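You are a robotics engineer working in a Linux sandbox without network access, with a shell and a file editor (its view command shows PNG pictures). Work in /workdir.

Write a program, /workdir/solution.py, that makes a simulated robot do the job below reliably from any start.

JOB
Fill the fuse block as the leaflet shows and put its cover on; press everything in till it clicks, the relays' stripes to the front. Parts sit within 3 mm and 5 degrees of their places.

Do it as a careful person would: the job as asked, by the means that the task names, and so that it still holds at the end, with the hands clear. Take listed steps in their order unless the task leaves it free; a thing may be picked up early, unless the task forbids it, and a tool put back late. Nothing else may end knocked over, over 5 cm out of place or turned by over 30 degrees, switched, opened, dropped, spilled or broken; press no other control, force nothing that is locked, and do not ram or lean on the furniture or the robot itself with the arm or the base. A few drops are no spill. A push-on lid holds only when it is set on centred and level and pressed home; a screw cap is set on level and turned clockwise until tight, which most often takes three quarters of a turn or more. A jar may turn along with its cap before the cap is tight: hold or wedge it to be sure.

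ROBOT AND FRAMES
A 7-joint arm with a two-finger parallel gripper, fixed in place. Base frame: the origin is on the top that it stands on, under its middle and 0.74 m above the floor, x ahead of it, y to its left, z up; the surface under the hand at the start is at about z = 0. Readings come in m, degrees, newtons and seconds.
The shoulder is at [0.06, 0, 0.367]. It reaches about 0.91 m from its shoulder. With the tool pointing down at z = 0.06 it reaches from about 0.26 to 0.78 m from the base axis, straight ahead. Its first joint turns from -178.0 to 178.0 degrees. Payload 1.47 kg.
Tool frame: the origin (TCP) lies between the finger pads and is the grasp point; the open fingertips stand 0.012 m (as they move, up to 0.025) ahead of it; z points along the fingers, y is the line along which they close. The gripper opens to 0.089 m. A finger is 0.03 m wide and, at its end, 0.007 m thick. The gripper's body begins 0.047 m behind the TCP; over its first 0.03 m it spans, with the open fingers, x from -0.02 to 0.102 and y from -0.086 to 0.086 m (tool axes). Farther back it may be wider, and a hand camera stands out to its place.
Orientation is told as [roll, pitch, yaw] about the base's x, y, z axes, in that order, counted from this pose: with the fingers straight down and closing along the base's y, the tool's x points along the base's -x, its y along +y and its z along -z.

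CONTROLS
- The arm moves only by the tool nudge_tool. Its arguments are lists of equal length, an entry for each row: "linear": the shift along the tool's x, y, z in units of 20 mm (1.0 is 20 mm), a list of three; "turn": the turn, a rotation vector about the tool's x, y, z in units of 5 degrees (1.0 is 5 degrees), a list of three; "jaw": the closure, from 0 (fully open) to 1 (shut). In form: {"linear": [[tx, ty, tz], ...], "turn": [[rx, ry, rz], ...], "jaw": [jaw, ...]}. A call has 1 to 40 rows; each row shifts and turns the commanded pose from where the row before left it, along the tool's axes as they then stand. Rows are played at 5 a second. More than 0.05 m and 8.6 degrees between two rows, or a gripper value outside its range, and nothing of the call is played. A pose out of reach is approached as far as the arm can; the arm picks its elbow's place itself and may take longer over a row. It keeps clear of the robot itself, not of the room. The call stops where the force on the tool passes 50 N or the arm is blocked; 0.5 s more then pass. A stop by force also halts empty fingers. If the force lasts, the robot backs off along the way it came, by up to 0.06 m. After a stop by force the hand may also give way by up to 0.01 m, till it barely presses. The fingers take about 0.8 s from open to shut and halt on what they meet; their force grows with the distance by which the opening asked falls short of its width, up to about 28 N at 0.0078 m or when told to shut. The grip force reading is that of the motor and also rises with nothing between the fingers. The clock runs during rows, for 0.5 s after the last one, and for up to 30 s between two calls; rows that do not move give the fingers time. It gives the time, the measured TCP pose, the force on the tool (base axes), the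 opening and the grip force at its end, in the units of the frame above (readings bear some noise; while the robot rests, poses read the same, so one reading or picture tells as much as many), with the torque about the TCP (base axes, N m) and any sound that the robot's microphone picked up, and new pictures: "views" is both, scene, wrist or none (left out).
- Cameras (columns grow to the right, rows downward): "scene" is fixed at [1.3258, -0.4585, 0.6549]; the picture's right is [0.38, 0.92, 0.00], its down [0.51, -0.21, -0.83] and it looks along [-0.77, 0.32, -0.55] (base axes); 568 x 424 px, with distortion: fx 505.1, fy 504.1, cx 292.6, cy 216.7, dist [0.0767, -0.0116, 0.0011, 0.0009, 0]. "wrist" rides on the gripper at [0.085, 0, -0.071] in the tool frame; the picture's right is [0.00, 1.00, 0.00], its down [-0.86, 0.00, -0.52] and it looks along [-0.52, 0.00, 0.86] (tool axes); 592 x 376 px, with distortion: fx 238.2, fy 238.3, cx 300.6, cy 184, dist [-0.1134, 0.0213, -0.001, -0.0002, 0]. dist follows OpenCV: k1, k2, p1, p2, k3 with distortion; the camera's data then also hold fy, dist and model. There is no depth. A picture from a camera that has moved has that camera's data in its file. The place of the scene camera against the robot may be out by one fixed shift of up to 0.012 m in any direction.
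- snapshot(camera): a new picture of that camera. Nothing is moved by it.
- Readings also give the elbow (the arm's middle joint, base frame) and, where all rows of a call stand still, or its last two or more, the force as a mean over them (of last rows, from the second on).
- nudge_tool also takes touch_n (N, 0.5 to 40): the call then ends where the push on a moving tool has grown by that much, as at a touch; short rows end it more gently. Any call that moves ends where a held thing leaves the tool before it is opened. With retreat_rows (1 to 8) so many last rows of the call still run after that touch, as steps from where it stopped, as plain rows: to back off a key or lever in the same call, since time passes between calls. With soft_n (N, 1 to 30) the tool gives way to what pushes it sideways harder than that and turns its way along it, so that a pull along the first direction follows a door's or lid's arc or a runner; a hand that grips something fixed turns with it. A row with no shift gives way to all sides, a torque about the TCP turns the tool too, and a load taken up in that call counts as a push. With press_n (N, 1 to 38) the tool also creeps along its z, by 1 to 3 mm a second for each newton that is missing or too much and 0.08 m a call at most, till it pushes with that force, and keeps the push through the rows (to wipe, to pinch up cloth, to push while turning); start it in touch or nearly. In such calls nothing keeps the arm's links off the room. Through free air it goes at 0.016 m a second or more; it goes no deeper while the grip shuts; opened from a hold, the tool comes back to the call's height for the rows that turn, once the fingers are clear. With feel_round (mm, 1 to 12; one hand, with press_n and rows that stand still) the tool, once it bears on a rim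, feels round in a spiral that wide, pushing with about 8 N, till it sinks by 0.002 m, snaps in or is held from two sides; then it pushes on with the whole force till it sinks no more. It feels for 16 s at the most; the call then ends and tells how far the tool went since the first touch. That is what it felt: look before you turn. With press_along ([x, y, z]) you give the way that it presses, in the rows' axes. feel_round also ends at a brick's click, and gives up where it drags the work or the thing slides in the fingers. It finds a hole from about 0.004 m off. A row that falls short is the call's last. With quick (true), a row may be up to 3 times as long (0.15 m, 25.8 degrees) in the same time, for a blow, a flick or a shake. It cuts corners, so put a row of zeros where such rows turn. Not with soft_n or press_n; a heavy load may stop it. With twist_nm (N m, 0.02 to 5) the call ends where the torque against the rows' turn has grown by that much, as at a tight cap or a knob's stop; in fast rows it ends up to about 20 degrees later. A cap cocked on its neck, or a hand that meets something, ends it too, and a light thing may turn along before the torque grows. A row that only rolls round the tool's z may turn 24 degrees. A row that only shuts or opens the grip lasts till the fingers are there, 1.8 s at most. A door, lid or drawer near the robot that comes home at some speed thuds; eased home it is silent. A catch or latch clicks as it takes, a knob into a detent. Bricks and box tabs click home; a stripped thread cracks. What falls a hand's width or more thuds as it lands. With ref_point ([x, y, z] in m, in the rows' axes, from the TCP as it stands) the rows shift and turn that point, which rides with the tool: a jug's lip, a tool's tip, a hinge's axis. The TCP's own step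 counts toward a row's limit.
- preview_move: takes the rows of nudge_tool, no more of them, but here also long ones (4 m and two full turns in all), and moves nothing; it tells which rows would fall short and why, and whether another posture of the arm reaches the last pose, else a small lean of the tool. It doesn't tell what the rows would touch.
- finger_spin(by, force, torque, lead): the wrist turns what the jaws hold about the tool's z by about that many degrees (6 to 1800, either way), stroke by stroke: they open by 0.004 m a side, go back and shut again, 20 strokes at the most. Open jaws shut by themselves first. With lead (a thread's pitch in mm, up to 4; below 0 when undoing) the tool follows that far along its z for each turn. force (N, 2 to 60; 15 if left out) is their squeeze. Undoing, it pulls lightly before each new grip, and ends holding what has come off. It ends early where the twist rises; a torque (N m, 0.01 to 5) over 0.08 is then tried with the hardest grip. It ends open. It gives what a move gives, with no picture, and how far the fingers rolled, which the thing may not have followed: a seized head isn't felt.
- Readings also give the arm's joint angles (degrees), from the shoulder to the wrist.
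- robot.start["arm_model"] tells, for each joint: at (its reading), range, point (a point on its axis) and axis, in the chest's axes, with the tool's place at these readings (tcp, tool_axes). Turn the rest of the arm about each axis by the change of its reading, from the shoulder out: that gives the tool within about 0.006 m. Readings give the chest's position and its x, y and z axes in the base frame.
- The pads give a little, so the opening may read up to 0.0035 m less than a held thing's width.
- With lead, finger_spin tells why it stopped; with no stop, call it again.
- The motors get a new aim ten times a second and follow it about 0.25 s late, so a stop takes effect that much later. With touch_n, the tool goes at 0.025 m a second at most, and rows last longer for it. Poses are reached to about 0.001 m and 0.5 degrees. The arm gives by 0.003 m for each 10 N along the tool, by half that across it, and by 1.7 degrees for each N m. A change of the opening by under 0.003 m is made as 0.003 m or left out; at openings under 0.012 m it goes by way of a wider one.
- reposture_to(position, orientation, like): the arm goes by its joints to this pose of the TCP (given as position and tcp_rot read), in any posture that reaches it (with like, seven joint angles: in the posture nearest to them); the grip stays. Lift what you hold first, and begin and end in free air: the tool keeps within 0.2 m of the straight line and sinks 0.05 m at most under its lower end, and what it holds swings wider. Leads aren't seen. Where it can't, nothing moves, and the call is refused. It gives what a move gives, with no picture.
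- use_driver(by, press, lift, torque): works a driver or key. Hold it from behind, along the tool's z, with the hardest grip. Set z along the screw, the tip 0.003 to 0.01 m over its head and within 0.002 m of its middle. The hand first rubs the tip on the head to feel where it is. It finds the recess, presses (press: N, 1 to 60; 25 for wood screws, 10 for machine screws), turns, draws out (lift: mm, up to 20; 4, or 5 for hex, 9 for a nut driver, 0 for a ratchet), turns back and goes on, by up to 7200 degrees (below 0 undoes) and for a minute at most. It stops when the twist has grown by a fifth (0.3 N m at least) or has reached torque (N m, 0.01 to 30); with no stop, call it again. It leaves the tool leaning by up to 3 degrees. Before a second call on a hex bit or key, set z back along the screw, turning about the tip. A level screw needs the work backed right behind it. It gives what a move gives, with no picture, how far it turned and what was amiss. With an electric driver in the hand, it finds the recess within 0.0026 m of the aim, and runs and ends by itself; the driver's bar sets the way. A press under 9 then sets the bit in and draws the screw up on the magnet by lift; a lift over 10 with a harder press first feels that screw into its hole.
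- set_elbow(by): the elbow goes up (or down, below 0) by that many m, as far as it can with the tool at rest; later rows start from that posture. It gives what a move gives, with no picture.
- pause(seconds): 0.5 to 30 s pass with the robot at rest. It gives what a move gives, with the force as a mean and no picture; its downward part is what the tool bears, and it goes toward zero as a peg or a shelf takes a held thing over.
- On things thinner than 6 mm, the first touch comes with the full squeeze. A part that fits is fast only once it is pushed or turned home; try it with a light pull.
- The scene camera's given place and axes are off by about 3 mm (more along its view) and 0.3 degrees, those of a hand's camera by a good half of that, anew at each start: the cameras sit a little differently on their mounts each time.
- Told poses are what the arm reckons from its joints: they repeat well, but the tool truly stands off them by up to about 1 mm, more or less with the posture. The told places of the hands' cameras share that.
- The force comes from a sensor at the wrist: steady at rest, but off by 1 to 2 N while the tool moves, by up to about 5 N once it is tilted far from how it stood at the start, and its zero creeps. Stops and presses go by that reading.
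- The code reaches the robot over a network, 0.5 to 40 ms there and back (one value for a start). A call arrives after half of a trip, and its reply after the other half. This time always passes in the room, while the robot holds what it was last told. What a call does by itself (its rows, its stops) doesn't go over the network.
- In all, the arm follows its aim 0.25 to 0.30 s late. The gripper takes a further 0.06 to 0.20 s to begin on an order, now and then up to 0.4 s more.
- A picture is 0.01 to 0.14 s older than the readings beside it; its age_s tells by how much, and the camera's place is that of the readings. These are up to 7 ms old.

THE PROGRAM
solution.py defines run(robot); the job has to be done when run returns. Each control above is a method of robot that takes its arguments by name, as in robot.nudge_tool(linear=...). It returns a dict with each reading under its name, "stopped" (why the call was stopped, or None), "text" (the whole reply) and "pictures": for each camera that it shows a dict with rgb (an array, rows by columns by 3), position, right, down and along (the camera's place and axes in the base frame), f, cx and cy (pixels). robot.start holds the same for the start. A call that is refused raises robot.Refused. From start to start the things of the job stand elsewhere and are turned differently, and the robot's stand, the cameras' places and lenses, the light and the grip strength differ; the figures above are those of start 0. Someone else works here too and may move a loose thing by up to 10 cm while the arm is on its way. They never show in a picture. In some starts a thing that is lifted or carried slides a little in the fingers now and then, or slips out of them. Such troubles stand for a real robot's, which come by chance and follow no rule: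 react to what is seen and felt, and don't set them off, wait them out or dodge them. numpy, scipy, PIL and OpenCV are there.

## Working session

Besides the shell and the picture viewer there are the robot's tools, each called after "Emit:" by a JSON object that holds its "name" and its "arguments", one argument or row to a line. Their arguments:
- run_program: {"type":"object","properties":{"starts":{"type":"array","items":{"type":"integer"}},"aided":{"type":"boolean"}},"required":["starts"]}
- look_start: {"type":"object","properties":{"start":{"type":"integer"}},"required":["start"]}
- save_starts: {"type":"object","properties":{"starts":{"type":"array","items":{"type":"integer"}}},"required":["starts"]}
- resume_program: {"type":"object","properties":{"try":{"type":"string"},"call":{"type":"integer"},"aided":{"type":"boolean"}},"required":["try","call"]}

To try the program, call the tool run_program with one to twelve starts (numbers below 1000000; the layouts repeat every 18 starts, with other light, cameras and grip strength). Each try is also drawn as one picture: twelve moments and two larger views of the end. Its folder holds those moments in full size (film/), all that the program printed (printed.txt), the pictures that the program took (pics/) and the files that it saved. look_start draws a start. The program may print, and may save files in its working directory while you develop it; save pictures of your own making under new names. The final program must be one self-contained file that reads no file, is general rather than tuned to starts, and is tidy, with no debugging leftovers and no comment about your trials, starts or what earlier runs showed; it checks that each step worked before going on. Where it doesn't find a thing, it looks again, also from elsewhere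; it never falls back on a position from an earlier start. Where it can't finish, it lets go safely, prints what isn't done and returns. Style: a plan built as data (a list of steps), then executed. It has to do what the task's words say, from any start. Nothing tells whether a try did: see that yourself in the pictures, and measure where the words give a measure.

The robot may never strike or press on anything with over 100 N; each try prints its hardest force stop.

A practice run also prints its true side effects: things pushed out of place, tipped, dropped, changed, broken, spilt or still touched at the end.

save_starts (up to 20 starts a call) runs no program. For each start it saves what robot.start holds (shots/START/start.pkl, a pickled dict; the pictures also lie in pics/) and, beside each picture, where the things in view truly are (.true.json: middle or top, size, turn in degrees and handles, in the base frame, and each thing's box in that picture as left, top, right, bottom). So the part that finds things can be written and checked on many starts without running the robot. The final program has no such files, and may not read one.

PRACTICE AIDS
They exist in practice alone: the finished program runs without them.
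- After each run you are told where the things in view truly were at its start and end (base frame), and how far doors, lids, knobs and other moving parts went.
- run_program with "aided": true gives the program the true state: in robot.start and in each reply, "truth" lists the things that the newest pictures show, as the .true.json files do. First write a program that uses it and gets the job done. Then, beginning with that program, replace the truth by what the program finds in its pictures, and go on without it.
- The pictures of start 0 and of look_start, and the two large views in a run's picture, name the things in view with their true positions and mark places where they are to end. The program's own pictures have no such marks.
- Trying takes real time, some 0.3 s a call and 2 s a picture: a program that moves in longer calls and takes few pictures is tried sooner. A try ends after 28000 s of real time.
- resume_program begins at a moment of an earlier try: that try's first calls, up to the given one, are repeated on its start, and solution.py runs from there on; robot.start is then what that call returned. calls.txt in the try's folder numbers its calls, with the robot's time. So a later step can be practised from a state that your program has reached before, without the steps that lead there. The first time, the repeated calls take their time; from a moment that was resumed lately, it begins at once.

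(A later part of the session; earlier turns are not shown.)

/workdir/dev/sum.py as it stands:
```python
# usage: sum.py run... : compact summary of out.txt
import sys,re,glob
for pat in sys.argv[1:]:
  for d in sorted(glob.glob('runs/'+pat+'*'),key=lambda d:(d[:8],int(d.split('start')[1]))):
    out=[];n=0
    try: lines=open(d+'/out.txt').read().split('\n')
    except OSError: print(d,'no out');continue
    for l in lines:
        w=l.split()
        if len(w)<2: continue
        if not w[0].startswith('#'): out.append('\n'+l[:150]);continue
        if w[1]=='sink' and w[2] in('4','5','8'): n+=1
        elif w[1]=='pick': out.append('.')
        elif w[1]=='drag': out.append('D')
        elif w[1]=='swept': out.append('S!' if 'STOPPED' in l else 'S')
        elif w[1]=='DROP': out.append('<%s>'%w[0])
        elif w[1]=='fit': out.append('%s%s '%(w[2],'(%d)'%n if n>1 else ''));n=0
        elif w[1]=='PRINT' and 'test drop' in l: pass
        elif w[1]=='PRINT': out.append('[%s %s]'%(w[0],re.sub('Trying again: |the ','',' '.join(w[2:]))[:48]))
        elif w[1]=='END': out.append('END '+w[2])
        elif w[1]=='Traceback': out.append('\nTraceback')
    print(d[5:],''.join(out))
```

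```bash
cd /workdir && python dev/sum.py 019 | cut -c1-600
```

```text
019_start4 .<#35>...R1 .<#121>...R2 .<#216>DDD[#263 hand met something on its way down.]...R3 .<#356>.F1 .<#412>..F2 .<#484>
Traceback
  File "solution.py", line 2104, in run
    try: _run(_Spy(robot))
  File "solution.py", line 2004, in run
  File "solution.py", line 2051, in g
    try: r = f(s, *a, **k)
  File "solution.py", line 1971, in fit
  File "solution.py", line 2051, in g
    try: r = f(s, *a, **k)
  File "solution.py", line 1911, in free_stray
    if self.arm.shift(way, step=2, touch=9):
  File "solution.py", line 2087, in _sh
    if tag == 'free_stray' and k.get('touch'): log('  swept', 'STOPPED' * r, apply(inverse(_W[0].world.bench), s.pose[:3, 3]), 'F', s.force - f0)
TypeError: can't multiply sequence by non-int of type 'numpy.bool'END 826.0
019_start7 .<#32>..R1 .<#101>...R2 .<#184>..R3 .<#252>.F1 D.<#315>
Traceback
  File "solution.py", line 2104, in run
    try: _run(_Spy(robot))
  File "solution.py", line 2004, in run
  File "solution.py", line 2051, in g
    try: r = f(s, *a, **k)
  File "solution.py", line 1971, in fit
  File "solution.py", line 2051, in g
    try: r = f(s, *a, **k)
  File "solution.py", line 1911, in free_stray
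    if self.arm.shift(way, step=2, touch=9):
  File "solution.py", line 2087, in _sh
    if tag == 'free_stray' and k.get('touch'): log('  swept', 'STOPPED' * r, apply(inverse(_W[0].world.bench), s.pose[:3, 3]), 'F', s.force - f0)
TypeError: can't multiply sequence by non-int of type 'numpy.bool'END 587.0
019_start9 .<#34>.DD[#88 hand met something on its way down.]DD[#126 hand met something on its way down.]DD[#174 hand met something on its way down.]D[#211 hand met something on its way down.]D[#238 hand met something on its way down.]DDDDD.[#332 hand met something on its way down.]DDDD[#390 hand met something on its way down.]...R1 .<#481>..R2 .<#551>...R3(2) .<#642>..F1(6) .<#740>[#753 hand met something on its way down.]..F2(5) .<#843>..F3(11) .<#964>
Traceback
  File "solution.py", line 2104, in run
    try: _run(_Spy(robot))
  File "solution.py", line 2004, in run
  File "solution.py", line 2051, in g
    try: r = f(s, *a, **k)
  File "solution.py", line 1971, in fit
  File "solution.py", line 2051, in g
    try: r = f(s, *a, **k)
  File "solution.py", line 1911, in free_stray
    if self.arm.shift(way, step=2, touch=9):
  File "solution.py", line 2087, in _sh
    if tag == 'free_stray' and k.get('touch'): log('  swept', 'STOPPED' * r, apply(inverse(_W[0].world.bench), s.pose[:3, 3]), 'F', s.force - f0)
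TypeError: can't multiply sequence by non-int of type 'numpy.bool'END 1635.5
019_start10 .<#34>...R1 .<#119>[#165 no loose purple relay was found.][#210 no loose purple relay was found.][#255 no loose purple relay was found.][#300 Stopped: no loose purple relay was found. Not do]END 480.4
019_start15 .<#36>
Traceback
  File "solution.py", line 2104, in run
    try: _run(_Spy(robot))
  File "solution.py", line 2004, in run
  File "solution.py", line 2051, in g
    try: r = f(s, *a, **k)
  File "solution.py", line 1971, in fit
  File "solution.py", line 2051, in g
    try: r = f(s, *a, **k)
  File "solution.py", line 1911, in free_stray
    if self.arm.shift(way, step=2, touch=9):
  File "solution.py", line 2087, in _sh
    if tag == 'free_stray' and k.get('touch'): log('  swept', 'STOPPED' * r, apply(inverse(_W[0].world.bench), s.pose[:3, 3]), 'F', s.force - f0)
TypeError: can't multiply sequence by non-int of type 'numpy.bool'END 87.8
019_start17 .<#36>[#83 no loose grey relay was found.][#123 no loose grey relay was found.][#163 no loose grey relay was found.][#203 Stopped: no loose grey relay was found. Not done]END 292.3
```

```bash
cd /workdir && wc src/* && cat src/8_handling.py
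```

```text
  150   566  4671 src/1_geometry.py
  226  1347  9647 src/2_models.py
  433  2733 22005 src/3_planner.py
   88   456  4479 src/4_arm.py
  275  1855 14630 src/5_picture.py
  351  2603 19873 src/6_parts.py
  161   777  7449 src/7_worker.py
  324  1637 15284 src/8_handling.py
 2008 11974 98038 total
# ---------------------------------------------------------------- handling

STANDS_AT = 6.7


def likeliest_shift(kind, misses):
    """Where the slots are most likely to be met, as a shift in the part's frame, given where they were missed."""
    shifts = grid(np.arange(-4, 4.1, 0.4), np.arange(-7.2, 7.3, 0.4))
    belief = sum(share * np.exp(-0.5 * ((shifts / doubt) ** 2).sum(1)) / np.prod(doubt)
                 for share, doubt in ((4, (1.0, 1.1)), (1, (1.5, 3.5))))
    for miss in misses:
        belief[(np.abs(shifts - miss[:2]) < kind.play).all(1)] *= 0.1
    return np.r_[shifts[((np.abs(shifts[:, None] - shifts) < kind.play).all(2) @ belief).argmax()], 0]


def as_gripped(kind, planned, tool, width):
    """The grasp once the fingers have centred the part, or None where their opening does not fit it.

    tool is the tool's pose in the part's frame before they shut. They may have gone past its pins.
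    """
    across = planned.tool[:3, 1]
    span = min((planned.width, 2 * kind.half @ np.abs(across)), key=lambda span: abs(span - width))
    if abs(span - width) > 3.5:
        return None
    middle = planned.tool[:3, 3] + Z * (planned.width - span) / 2
    axes = Rotation.align_vectors([across], [tool[:3, 1]])[0].as_matrix() @ tool[:3, :3]
    return Grasp(frame(tool[:3, 3] + across * (across @ (middle - tool[:3, 3])), axes), span, planned.cost)


class Worker(Looker):
    """Picks, turns, plugs and presses the parts."""

    def __init__(self, robot):
        super().__init__(robot)
        self.near, self.doubted, self.shunned, self.strokes = None, None, [], []

    def approach(self, reach, short):
        """Goes to a reach's pose, but for the last few millimetres."""
        self.travel(reach.joints)
        if apart(self.arm.aim, reach.hover) > 3:
            self.arm.move(reach.hover)
        way = reach.hover[:3, 3] - reach.pose[:3, 3]
        if self.arm.move(moved(reach.pose, way / np.linalg.norm(way) * short), step=4, touch=6):
            self.arm.move(reach.hover)
            raise Trouble('the hand met something on its way down')

    def held_pose(self):
        return self.arm.pose @ inverse(self.grasp.tool)

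    def holding(self):
        return self.arm.width > self.grasp.width - 4

    def check_grip(self):
        if not self.holding():
            raise Trouble(f'the {self.held.name} slipped out of the fingers')

    def pick(self, part, transfer):
        """Takes a part. A last look may call that off, unless the part was found in this place after such a look."""
        reach, pose = transfer.pick, part.pose
        self.shunned.append(transfer.grasp)
        self.arm.grip(reach.opening)
        self.approach(reach, 0)
        picture = self.arm.picture()
        colour_masks(picture, self.world)
        if part.kind is not COVER and not part.leaning and rest_of(pose) == 'lying':
            pose = refine([picture], part.colour, pose, (0.8, 0.8, 0, 0, 0, 1.5), pins=part.kind is FUSE)[1]
        if apart(pose, part.pose) > 3 or not still_there(picture, part.colour, pose):
            pose = part.pose
            if self.doubted is None or apart(self.doubted, pose) > 4:
                self.doubted, self.shunned = pose, []
                self.arm.move(reach.hover)
                raise Trouble(f'the {part.name} is no longer where it was')
        self.arm.grip(0)
        grasp = as_gripped(part.kind, transfer.grasp, inverse(pose) @ self.arm.pose, self.arm.width)
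        if grasp is None:
            self.arm.grip(reach.opening)
            self.arm.move(reach.hover)
            raise Trouble(f'the {part.name} was not gripped')
        self.held, self.grasp = part, grasp
        self.arm.move(reach.hover, step=12)
        self.check_grip()
        self.shunned = []

    def bring_over(self, transfer, goal, height):
        """Carries the part to a goal, lowers it to a height over that, and tells whether it got down so far."""
        self.travel(transfer.put.joints)
        self.check_grip()
        self.arm.move(moved(transfer.goal @ self.grasp.tool, transfer.put.hover[:3, 3] - transfer.put.pose[:3, 3]))
        touched = self.arm.move(moved(goal, Z * height) @ self.grasp.tool, step=4, touch=5)
        self.check_grip()
        return not touched

    def let_go(self, hover, spare):
        part = self.held
        part.pose, part.range, part.sightings, part.leaning = self.held_pose(), np.inf, 2, False
        self.arm.grip(self.grasp.width + spare)
        self.held, self.near = None, part.place
        self.arm.shift(Z * (hover[2, 3] - self.arm.aim[2, 3]), step=12)

    def set_down(self, transfer):
        part = self.held
        if self.bring_over(transfer, transfer.goal, 15):
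            self.arm.shift(-Z * 25, step=1.5, touch=2.5)
        self.let_go(transfer.put.hover, 10)
        part.pose = transfer.goal

    def sink(self, seat, force):
        """Lowers the part toward a seat till it bears that force, and tells how far over the seat it then is."""
        self.arm.shift(-Z * (self.held_pose()[2, 3] - seat[2, 3] + 2), step=1, touch=force)
        self.check_grip()
        return self.held_pose()[2, 3] - seat[2, 3]

    def goes_in(self, seat):
        """Pushes the part down, and tells whether it is in its slots: there it gives way to a harder push."""
        kind, clicks = self.held.kind, self.arm.clicks
        first = height = self.sink(seat, 4)
        if height > STANDS_AT:
            height = self.sink(seat, 14)
        inside = self.arm.clicks > clicks or height < kind.entry - kind.bite or first - height > 1.6
        if inside and height > STANDS_AT and self.arm.clicks == clicks:
            self.sink(seat, 20)
        return inside

    def plug_in(self, transfer, seat):
        """Feels for the slots round the seat, pushes the part in till it stands by itself, and lets go."""
        part, misses = self.held, []
        above = part.kind.entry + 10
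        if not self.bring_over(transfer, seat, above):
            raise Trouble(f'the {part.name} met something on its way down')
        for _ in range(20):
            start = moved(seat @ frame(likeliest_shift(part.kind, misses)), Z * above) @ self.grasp.tool
            self.arm.move(start)
            self.arm.settle(start)
            if self.goes_in(seat):
                self.let_go(transfer.put.hover, 5)
                return
            misses.append((inverse(seat) @ self.held_pose())[:3, 3])
            above = max(part.kind.entry, misses[-1][2]) + 5
            self.arm.shift(Z * (above - misses[-1][2]))
        raise Trouble(f'the {part.name} did not find its slots')

    def drag(self, part, plan):
        """Slides a part along the table with the shut fingertips."""
        reach, way = plan
        self.arm.grip(0)
        self.approach(reach, 9)
        if self.arm.shift(-Z * 14, step=1.5, touch=3):
            self.arm.wipe(way, 5)
            part.pose, part.range = moved(part.pose, (self.arm.pose[:3, 3] - reach.pose[:3, 3]) * (1, 1, 0)), np.inf
        self.arm.shift(reach.hover[:3, 3] - reach.pose[:3, 3], step=12)
        self.near = part.place

    def press_home(self, part, seat, clicks):
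        """Presses on the part with the shut fingertips till it clicks, and tells whether it then feels seated."""
        top = apply(seat, Z * part.kind.half[2])
        reach = next(Planner(self.world, part).touches(top, (0, 15, 30), self.arm.joints), None)
        if reach is None:
            raise Trouble(f'the {part.name} cannot be pressed')
        self.arm.grip(0)
        self.approach(reach, 15)
        rest, outward = self.arm.force, rot(2, heading_of(top - SHOULDER)) @ X
        pressed = self.arm.shift(-Z * 18, step=2, touch=3)
        for _ in range(40):
            load, height = self.arm.force - rest, self.arm.pose[2, 3] - reach.pose[2, 3]
            if not pressed or load[2] > 46.5 or height < -2 or self.arm.clicks > clicks and height < 1.2:
                break
            step = 2.0 if load[2] < 33 else 0.7
            self.arm.shift(-Z * step - outward * step / 3 + load * (1, 1, 0) / 6)
        self.arm.move(moved(reach.pose, Z * 4))
        touched = self.arm.shift(-Z * 7, step=1, touch=2.5)
        height = self.arm.pose[2, 3] - reach.pose[2, 3]
        self.arm.move(reach.hover, step=12)
        return touched and abs(height) < 2.2 and (self.arm.clicks > clicks or load[2] > 40 and height < 0.8)

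    def stands_in(self, part, seat):
        """Whether the part is seen standing in its socket."""
        picture = self.arm.picture()
        for options in ({'slants': (15, 30, 0)}, {'slants': (35, 45)}, None):
            if picture:
                colour_masks(picture, self.world)
                poses = varied(seat, grid((0,), (0,), np.arange(0, 10, 0.5), (0,), (0,), (0,)))
                pose = poses[evidence([picture], part.colour, poses, pins=False).argmax()]
                if convincing(picture, part.colour, pose):
                    part.pose = pose
                    return True
            picture = options and self.view(seat[:3, 3], 260 if part.kind is COVER else 170, **options)
        return False

    def recover(self):
        """Gets the hand empty and into free air."""
        part = self.held
        low = carry(self.arm.pose, hand_balls(self.arm.width))[:, 2].min()
        self.arm.shift(Z * max(0.0, CARRY_Z + (40 if part else 0) - low), step=12)
        if part and self.holding():
            transfer = Planner(self.world, part).lay_down(self.grasp)
            if transfer is None:
                raise Trouble(f'there is no place to put the {part.name} down')
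            self.set_down(transfer)
        elif part:
            self.world.parts.remove(part)
            self.held, self.near = None, self.arm.pose[:3, 3] * (1, 1, 0)

    def find_stray(self, colour, target):
        """Points on a part round a place that cannot be gripped as it lies, seen from straight above; or None."""
        points = None
        for distance in (260, 200):
            picture = self.look_at(target, distance)
            known = colour not in HUES and any(part.colour == colour and not part.seated for part in self.world.parts)
            points = stray_patch(self.world, picture, colour) if picture and not known else None
            if points is None:
                break
            target = points.mean(0)
        return points

    def free_stray(self, colour):
        """Pushes a part that has fallen on the block, or on its edge, to where it lies flat on the table."""
        for target in (self.near * (1, 1, 0), self.on_bench(0, 0, DECK_Z)):
            for _ in range(5):
                points = self.find_stray(colour, target)
                plan = None if points is None else Planner(self.world).stroke(points, self.strokes)
                if plan is None:
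                    break
                reach, way = plan
                self.strokes.append(way)
                self.arm.grip(0)
                self.approach(reach, 0)
                if self.arm.shift(way, step=2, touch=9):
                    self.arm.shift(-3 * way / np.linalg.norm(way))
                self.near = target = self.arm.pose[:3, 3] * (1, 1, 0)
                self.arm.shift(reach.hover[:3, 3] - reach.pose[:3, 3], step=12)

    def put_aside(self, transfer):
        """Puts the held part where it is to be gripped anew."""
        self.world.blocked.append(transfer.goal)
        if self.held.kind is FUSE and rest_of(transfer.goal) == 'standing':
            self.plug_in(transfer, transfer.goal)
        else:
            self.set_down(transfer)
        self.world.blocked.pop()

    def seat(self, transfer, clicks):
        """Plugs the held part in and presses it home. clicks: how many were heard before it was picked."""
        part, seat = self.held, moved(transfer.goal, -Z * 5)
        self.plug_in(transfer, seat)
        for _ in range(4):
            if not self.stands_in(part, seat):
                self.world.parts.remove(part)
                raise Trouble(f'the {part.name} does not stand in its socket')
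            try:
                if self.press_home(part, seat, clicks):
                    part.pose, part.seated = seat, True
                    return
            except Trouble as trouble:
                print(f'Trying again: {trouble}.')
                self.recover()
        raise Lost(f'the {part.name} does not click home')

    def advance(self, socket, part, margin):
        """Makes the next move with the part for a socket, and tells whether that has seated it."""
        self.near, clicks = part.place, self.arm.clicks
        planner = Planner(self.world, part, margin, self.shunned)
        transfer = planner.route(socket)
        if transfer is None:
            plan, self.shunned = planner.drag(self.arm.joints), []
            if plan is None:
                self.world.forget_round(part)
                raise Trouble(f'the {part.name} cannot be got at')
            self.drag(part, plan)
            return False
        self.pick(part, transfer)
        if transfer.final:
            self.seat(transfer, clicks)
        else:
            self.put_aside(transfer)
        return part.seated

    def fit(self, socket):
        """Finds the part for a socket, turns it as needed, plugs it in and presses it home."""
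        colour = self.layout.get(socket, 'clear')
        self.near, self.shunned, self.strokes = self.world.seats(socket)[0][:3, 3], [], []
        troubled, troubles, searches = False, 0, 0
        for _ in range(30):
            try:
                if troubled:
                    self.recover()
                    if socket.kind is not COVER:
                        self.free_stray(colour)
                troubled, part = False, self.find(colour, self.near)
                if part is None:
                    searches += 1
                    raise (Trouble if searches < 4 else Lost)(f'no loose {colour} {socket.kind.name} was found')
                if self.advance(socket, part, 2.0 + troubles % 3):
                    return
            except Trouble as trouble:
                print(f'Trying again: {trouble}.')
                troubled, troubles = True, troubles + 1
        raise Lost('it took too many tries')

    def withdraw(self):
        """Ends with the hand empty and well over the table."""
        for _ in range(3):
            try:
                self.recover()
                if self.world.bench is not None:
                    self.view(self.on_bench(0, -120), 380)
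                return
            except Trouble as trouble:
                print(f'Trying again: {trouble}.')


def run(robot):
    worker = Worker(robot)
    plan = [('find the block', worker.find_block, ()),
            ('read the leaflet', worker.read_leaflet, ()),
            ('look over the parts', worker.survey, ()),
            *((f'fit the {socket.kind.name} in {socket.name}', worker.fit, (socket,)) for socket in SOCKETS),
            ('put the cover on', worker.fit, (COVER_SEAT,))]
    for done, (_, step, arguments) in enumerate(plan):
        try:
            step(*arguments)
        except (Trouble, Lost) as trouble:
            print(f'Stopped: {trouble}. Not done: {", ".join(name for name, _, _ in plan[done:])}.')
            break
    worker.withdraw()
```

```bash
cd /workdir && cat src/1_geometry.py src/2_models.py
```

```text
"""Fills a fuse block as its leaflet shows and puts the cover on.

Lengths are in millimetres and angles in degrees. A pose is a 4 x 4 matrix in the base frame.
The bench frame has its origin under the block's middle, x to the right and y to the back.
"""
import itertools
from dataclasses import dataclass, field

import cv2
import numpy as np
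from scipy.optimize import least_squares
from scipy.spatial.transform import Rotation


class Trouble(Exception):
    """A step did not work out, and may be tried again."""


class Lost(Exception):
    """A step cannot be done."""


# ---------------------------------------------------------------- geometry

X, Y, Z = np.eye(3)
CORNERS = np.array(list(itertools.product((-1, 1), repeat=3)), float)
FINGERS_DOWN = np.diag([-1.0, 1.0, -1.0])


def rot(axis, angle):
    """Rotation matrices about axis 0, 1 or 2, for one angle or an array of them."""
    angle = np.radians(angle)
    i, j = (axis + 1) % 3, (axis + 2) % 3
    matrix = np.zeros(np.shape(angle) + (3, 3))
    matrix[..., axis, axis] = 1
    matrix[..., i, i] = matrix[..., j, j] = np.cos(angle)
    matrix[..., j, i] = np.sin(angle)
    matrix[..., i, j] = -np.sin(angle)
    return matrix


def frame(place=(0, 0, 0), axes=np.eye(3)):
    pose = np.eye(4)
    pose[:3, :3], pose[:3, 3] = axes, place
    return pose


def level(x, y, z=0.0, yaw=0.0):
    return frame((x, y, z), rot(2, yaw))


def nudged(pose, change):
    """The pose shifted and turned along its own axes by six numbers."""
    return pose @ frame(change[:3], Rotation.from_rotvec(np.radians(change[3:])).as_matrix())


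def moved(pose, shift):
    return frame(pose[:3, 3] + shift, pose[:3, :3])


def inverse(pose):
    return frame(-pose[:3, 3] @ pose[:3, :3], pose[:3, :3].T)


def apply(pose, points):
    return np.asarray(points, float) @ pose[:3, :3].T + pose[:3, 3]


def apart(a, b):
    return float(np.linalg.norm(a[:3, 3] - b[:3, 3]))


def turn_between(a, b):
    return np.degrees(Rotation.from_matrix(a[:3, :3].T @ b[:3, :3]).as_rotvec())


def heading_of(vector):
    return float(np.degrees(np.arctan2(vector[1], vector[0])))


def tool_axes(heading, lean=0.0):
    """Fingers down with the camera looking along the heading; lean tips the fingers that way."""
    return rot(2, heading) @ rot(1, -lean) @ FINGERS_DOWN


def grid(*values):
    return np.array(list(itertools.product(*values)), float)


@dataclass(eq=False)
class Box:
    pose: np.ndarray
    half: tuple
    rounding: float = 0.0

    def at(self, pose):
        return Box(pose @ self.pose, self.half, self.rounding)

    def corners(self, extra=0.0):
        return apply(self.pose, CORNERS * (np.array(self.half) + self.rounding + extra))

    def shell(self, spacing):
        """Points spread over the box's faces."""
        points = grid(*(np.linspace(-1, 1, 2 + int(2 * h / spacing)) for h in self.half))
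        return apply(self.pose, points[np.abs(points).max(1) > 0.999] * self.half)


def slab(x, y, z, rounding=0.0):
    """A box from its ranges along the three axes."""
    ranges = np.array([x, y, z], float)
    return Box(frame(ranges.mean(1)), tuple(np.ptp(ranges, axis=1) / 2), rounding)


def post(x, y, top, radius):
    return Box(frame((x, y, 0)), (0, 0, top), radius)


def balls_of(points, radius=0.0):
    return np.column_stack([points, np.full(len(points), radius)])


def carry(pose, balls):
    return np.column_stack([apply(pose, balls[:, :3]), balls[:, 3]])


class Obstacles:
    """Boxes that tell how far a set of balls (x, y, z, radius) stays clear of them."""

    def __init__(self, boxes):
        self.axes = np.array([box.pose[:3, :3] for box in boxes])
        self.middles = np.array([box.pose[:3, 3] for box in boxes])
        self.halves = np.array([box.half for box in boxes])
        self.roundings = np.array([box.rounding for box in boxes])
        corners = np.array([box.corners() for box in boxes])
        self.low, self.high = corners.min(1), corners.max(1)

    def gaps(self, balls, horizon=30.0):
        points, radii = balls[:, :3], balls[:, 3:]
        near = ((self.high > (points - radii).min(0) - horizon)
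                & (self.low < (points + radii).max(0) + horizon)).all(1)
        if not near.any():
            return np.full(len(balls), horizon)
        beyond = np.abs((points - self.middles[near, None]) @ self.axes[near]) - self.halves[near, None]
        distance = np.linalg.norm(np.maximum(beyond, 0), axis=2) + np.minimum(beyond.max(2), 0)
        return np.minimum((distance - self.roundings[near, None]).min(0) - radii[:, 0], horizon)

    def gap(self, balls, horizon=30.0):
        return self.gaps(balls, horizon).min()


# ---------------------------------------------------------------- the things of the job

@dataclass(eq=False)
class Kind:
    """A part in its own frame: the origin is in the piece that is gripped, and z points up when it is seated.

    entry: how far it stands over its seat when it rests beside its slots; bite: how far it has to sink from there
    to stand by itself; play: how far off it still goes in; turns: the ways round in which it may be seated.
    """
    name: str
    body: Box
    below: Box
    seat_z: float
    entry: float
    bite: float
    play: tuple
    turns: tuple

    @property
    def half(self):
        return np.array(self.body.half)

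    def boxes(self, pose):
        return [self.body.at(pose), self.below.at(pose)]

    def resting_z(self, axes):
        return -min(box.corners()[:, 2].min() for box in self.boxes(frame(axes=axes)))


FUSE = Kind('fuse', slab((-14.6, 14.6), (-4.45, 4.45), (-10.8, 10.8)),
            slab((-12.3, 12.3), (-0.5, 0.5), (-23.5, -10.8)), 38.8, 12.7, 4.3, (1.4, 1.0), (0, 180))
RELAY = Kind('relay', slab((-14, 14), (-14, 14), (-12.5, 12.5)),
             slab((-9, 9), (-11, 9), (-23.5, -12.5)), 40.5, 11.0, 3.5, (1.0, 1.0), (0,))
COVER = Kind('cover', slab((-7, 7), (-21, 21), (-9.5, 9.5)),
             slab((-88, 88), (-62, 62), (-50.5, -9.5)), 70.7, 8.0, 2.0, (1.5, 1.5), (0, 180))
KIND_OF = {'red': FUSE, 'orange': FUSE, 'yellow': FUSE, 'green': FUSE, 'blue': FUSE,
           'purple': RELAY, 'grey': RELAY, 'black': RELAY, 'clear': COVER}
LYING, INVERTED = rot(0, 90), rot(0, 180)


@dataclass(frozen=True)
class Socket:
    name: str
    kind: Kind
    x: float
    y: float


RELAY_SOCKETS = [Socket(f'R{i + 1}', RELAY, 54 * (i - 1), 36) for i in range(3)]
FUSE_SOCKETS = [Socket(f'F{i + 1}', FUSE, 40 * (i % 4 - 1.5), -6 - 36 * (i // 4)) for i in range(8)]
SOCKETS = RELAY_SOCKETS + FUSE_SOCKETS
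COVER_SEAT = Socket('block', COVER, 0, 0)

HOLDER_Z, DECK_Z, COLLAR_Z, STRAY_Z = 18.0, 28.0, 32.0, 45.0
BLOCK = [slab((-91, 91), (-65.5, 65.5), (0, 18)), slab((-84, 84), (-58, 58), (0, DECK_Z))]
TABS = slab((-110, 110), (-10, 10), (0, 7))
COLLARS = ([slab((-78, 78), (y - 7.6, y + 7.6), (0, COLLAR_Z)) for y in (-6, -42)]
           + [slab((-71.5, 71.5), (18.7, 53.3), (0, COLLAR_Z))])
FUSE_HOLDER = slab((-262, -158), (-58, 118), (0, HOLDER_Z))
RELAY_HOLDER = slab((151, 199), (-65, 125), (0, HOLDER_Z))
HOLDER_SLOTS = [(x, y) for y in (-66, -22, 22, 66) for x in (26, -26)]
RELAY_RACK = [(175, -32), (175, 30), (175, 92)]
FIXTURES = BLOCK + COLLARS + [TABS, FUSE_HOLDER, RELAY_HOLDER]
WALL = slab((-1500, 1500), (415, 600), (0, 1500))
WORK_TOP = slab((-560, 640), (-385, 380), (-1, 0))

SHEET_PLANE = frame(axes=rot(0, 60))
SHEET = slab((-210, 210), (6, 306), (-2, 0))
SHEET_PROP = slab((-210, 210), (45, 197), (0, 70))
LEAFLET_ROOM = slab((-260, 360), (140, 420), (0, 270))

TABLE = slab((-2000, 2000), (-2000, 2000), (-200, 0))
STAND = [slab((-135, 137), (-128, 215), (74, 100), 10), post(0, 0, 10, 90),
         post(60, 0, 300, 66), post(-105, 175, 1200, 28)]


@dataclass(eq=False)
class Part:
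    """A loose part. range is the distance from which its pose was measured."""
    colour: str
    pose: np.ndarray
    range: float = np.inf
    sightings: int = 1
    leaning: bool = False
    seated: bool = False

    @property
    def kind(self):
        return KIND_OF[self.colour]

    @property
    def name(self):
        return f'{self.colour} {self.kind.name}'

    @property
    def place(self):
        return self.pose[:3, 3]

    def boxes(self):
        return self.kind.boxes(self.pose)

    def shell(self):
        return balls_of(np.vstack([box.shell(9) for box in self.boxes()]))


def rest_of(pose):
    """How a part rests. The frame of a lying part is always chosen with y up."""
    return 'standing' if pose[2, 2] > 0.7 else 'inverted' if pose[2, 2] < -0.7 else 'lying'


@dataclass
class World:
    """What is known about the table. barred are postures, and blocked are places, that proved to be of no use."""
    bench: np.ndarray = None
    holder: np.ndarray = None
    leaflet: np.ndarray = None
    white: np.ndarray = None
    parts: list = field(default_factory=list)
    barred: list = field(default_factory=list)
    blocked: list = field(default_factory=list)

    def fixtures(self):
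        return [] if self.bench is None else [box.at(self.bench) for box in FIXTURES]

    def furniture(self):
        if self.bench is None:
            return STAND + [slab((-2000, 2000), (-2000, 2000), (0, 270))]
        if self.leaflet is None:
            return STAND + [WALL.at(self.bench), LEAFLET_ROOM.at(self.bench)]
        sheet = Box(self.leaflet @ SHEET_PLANE @ SHEET.pose, SHEET.half, 4.0)
        return STAND + [WALL.at(self.bench), sheet, SHEET_PROP.at(self.leaflet)]

    def boxes(self, without=None):
        loose = [box for part in self.parts if part is not without for box in part.boxes()]
        return self.furniture() + self.fixtures() + loose

    def forget_round(self, part):
        """Drops what is known of a part's surroundings, so that they are looked at afresh."""
        self.barred, self.blocked = [], []
        self.parts = [other for other in self.parts
                      if other is part or other.seated or other.kind is COVER or apart(other.pose, part.pose) > 70]

    def seats(self, socket):
        return [self.bench @ level(socket.x, socket.y, socket.kind.seat_z, turn) for turn in socket.kind.turns]


# ---------------------------------------------------------------- the robot's shape and joints

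FULL_OPENING = 89.0
SHOULDER = np.array([60.0, 0.0, 367.0])
LINKS = np.array([[0, 0, 0], [0, 0, 0], [52.5, 0, 293], [-77.5, 0, 342.5], [0, 0, 0], [-76, 0, 97], [0, 0, 150]])
JOINT_LOW = np.array([-172, -112, -170, 33, -168, -88, -163.0])
JOINT_HIGH = np.array([125, 114, 170, 174, 168, 168, 163.0])
FLIP = np.array([-1.0, -1.0, 1.0])
PALM = np.array([[0, 22, -95, 42], [0, -22, -95, 42], [0, 0, -135, 48], [0, 24, -68, 26], [0, -24, -68, 26],
                 [-35, 15, -107, 30], [-35, -15, -107, 30], [90.7, 0, -80, 23], [62, 0, -105, 20]], float)


def tip_z(opening):
    """How far the fingertips stand ahead of the TCP."""
    return np.sqrt(55.0 ** 2 - (opening / 2 - 9) ** 2) - 29.5


def hand_balls(opening):
    blade = np.vstack([grid(np.linspace(-15, 15, 7), (0,), (0, -7, -15, -24, -33)),
                       grid(np.linspace(-15, 15, 7), (1,), (0, -3, -6, -9, -12, -15, -19, -24, -29, -34))])
    blade[:, 1] *= 7 - 0.45 * blade[:, 2]
    finger = np.vstack([balls_of(blade), balls_of(grid((-8, 8), (12,), (-46,)), 15),
                        balls_of(grid((-8, 8), (25,), (-61,)), 17)])
    finger += (0, opening / 2, tip_z(opening), 0)
    return np.vstack([finger, finger * (1, -1, 1, 1), PALM])


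def forward(joints):
    """Axes and origins of the seven links, and the tool's pose."""
    axes, place, links = np.eye(3), SHOULDER, []
    for i, angle in enumerate(joints):
        axes = axes @ rot(2 - i % 2, angle)
        links.append((axes, place))
        place = place + axes @ LINKS[i]
    return links, frame(place, axes * FLIP)


def arm_balls(links):
    """Balls round the upper arm and forearm, and balls round the wrist."""
    (upper, shoulder), (fore, elbow), (wrist_axes, wrist) = links[2], links[3], links[5]
    limb = [shoulder + upper @ p for p in ((0, 0, 150), (0, 0, 220), LINKS[2])]
    limb += [elbow + fore @ p for p in ((-60, 0, 70), (-77.5, 0, 150), (-77.5, 0, 230))]
    joint = [wrist, wrist + wrist_axes @ (-76, 0, 10), wrist + wrist_axes @ (-76, 0, 60)]
    return balls_of(limb, 72), np.column_stack([joint, (76, 56, 48)])


def postures(pose):
    """The sets of joint angles that reach a pose with the arm facing it, sampled along the last joint."""
    a, b = LINKS[2], LINKS[3]
    q7 = np.arange(JOINT_LOW[6], JOINT_HIGH[6], 2.0)
    axes6 = (pose[:3, :3] * FLIP) @ rot(2, -q7)
    back = SHOULDER - (pose[:3, 3] - LINKS[6, 2] * pose[:3, 2] - axes6 @ LINKS[5])
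    bend = ((back ** 2).sum(1) - a @ a - b @ b) / (2 * np.linalg.norm(a) * np.linalg.norm(b))
    found = []
    with np.errstate(invalid='ignore'):
        q4 = np.degrees(np.arctan2(a[0], a[2]) - np.arctan2(b[0], b[2]) + np.arccos(bend))
        in4, in6 = -(rot(1, -q4) @ a + b), np.einsum('nji,nj->ni', axes6, back)
        spread = np.arccos(in4[:, 2] / np.hypot(in6[:, 0], in6[:, 2]))
        for wrist_side in (1, -1):
            q6 = np.degrees(wrist_side * spread - np.arctan2(in6[:, 0], in6[:, 2]))
            in5 = np.einsum('nij,nj->ni', rot(1, q6), in6)
            q5 = np.degrees(np.arctan2(0, in4[:, 0]) - np.arctan2(in5[:, 1], in5[:, 0]))
            axes3 = axes6 @ rot(1, -q6) @ rot(2, -q5) @ rot(1, -q4)
            for side in (1, -1):
                q1 = np.degrees(np.arctan2(side * axes3[:, 1, 2], side * axes3[:, 0, 2]))
                q2 = np.degrees(side * np.arccos(axes3[:, 2, 2]))
                q3 = np.degrees(np.arctan2(side * axes3[:, 2, 1], -side * axes3[:, 2, 0]))
                found.append(np.column_stack([q1, q2, q3, q4, q5, q6, q7]))
        joints = (np.vstack(found) + 180) % 360 - 180
        facing = np.cos(np.radians(joints[:, 0] - heading_of(pose[:3, 3] - 150 * pose[:3, 2] - SHOULDER))) > 0
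        return joints[facing & ((joints >= JOINT_LOW) & (joints <= JOINT_HIGH)).all(1)]


def awkwardness(joints):
    """Low for an elbow that is up and joints that are far from their limits."""
    room = np.minimum(joints - JOINT_LOW, JOINT_HIGH - joints)
    return ((joints[..., 2] / 45) ** 2 + 0.25 * (joints[..., 4] / 60) ** 2 + 0.4 * (joints[..., 5] < 0)
            + (np.maximum(0, 1 - room / 12) ** 2).sum(-1))
```

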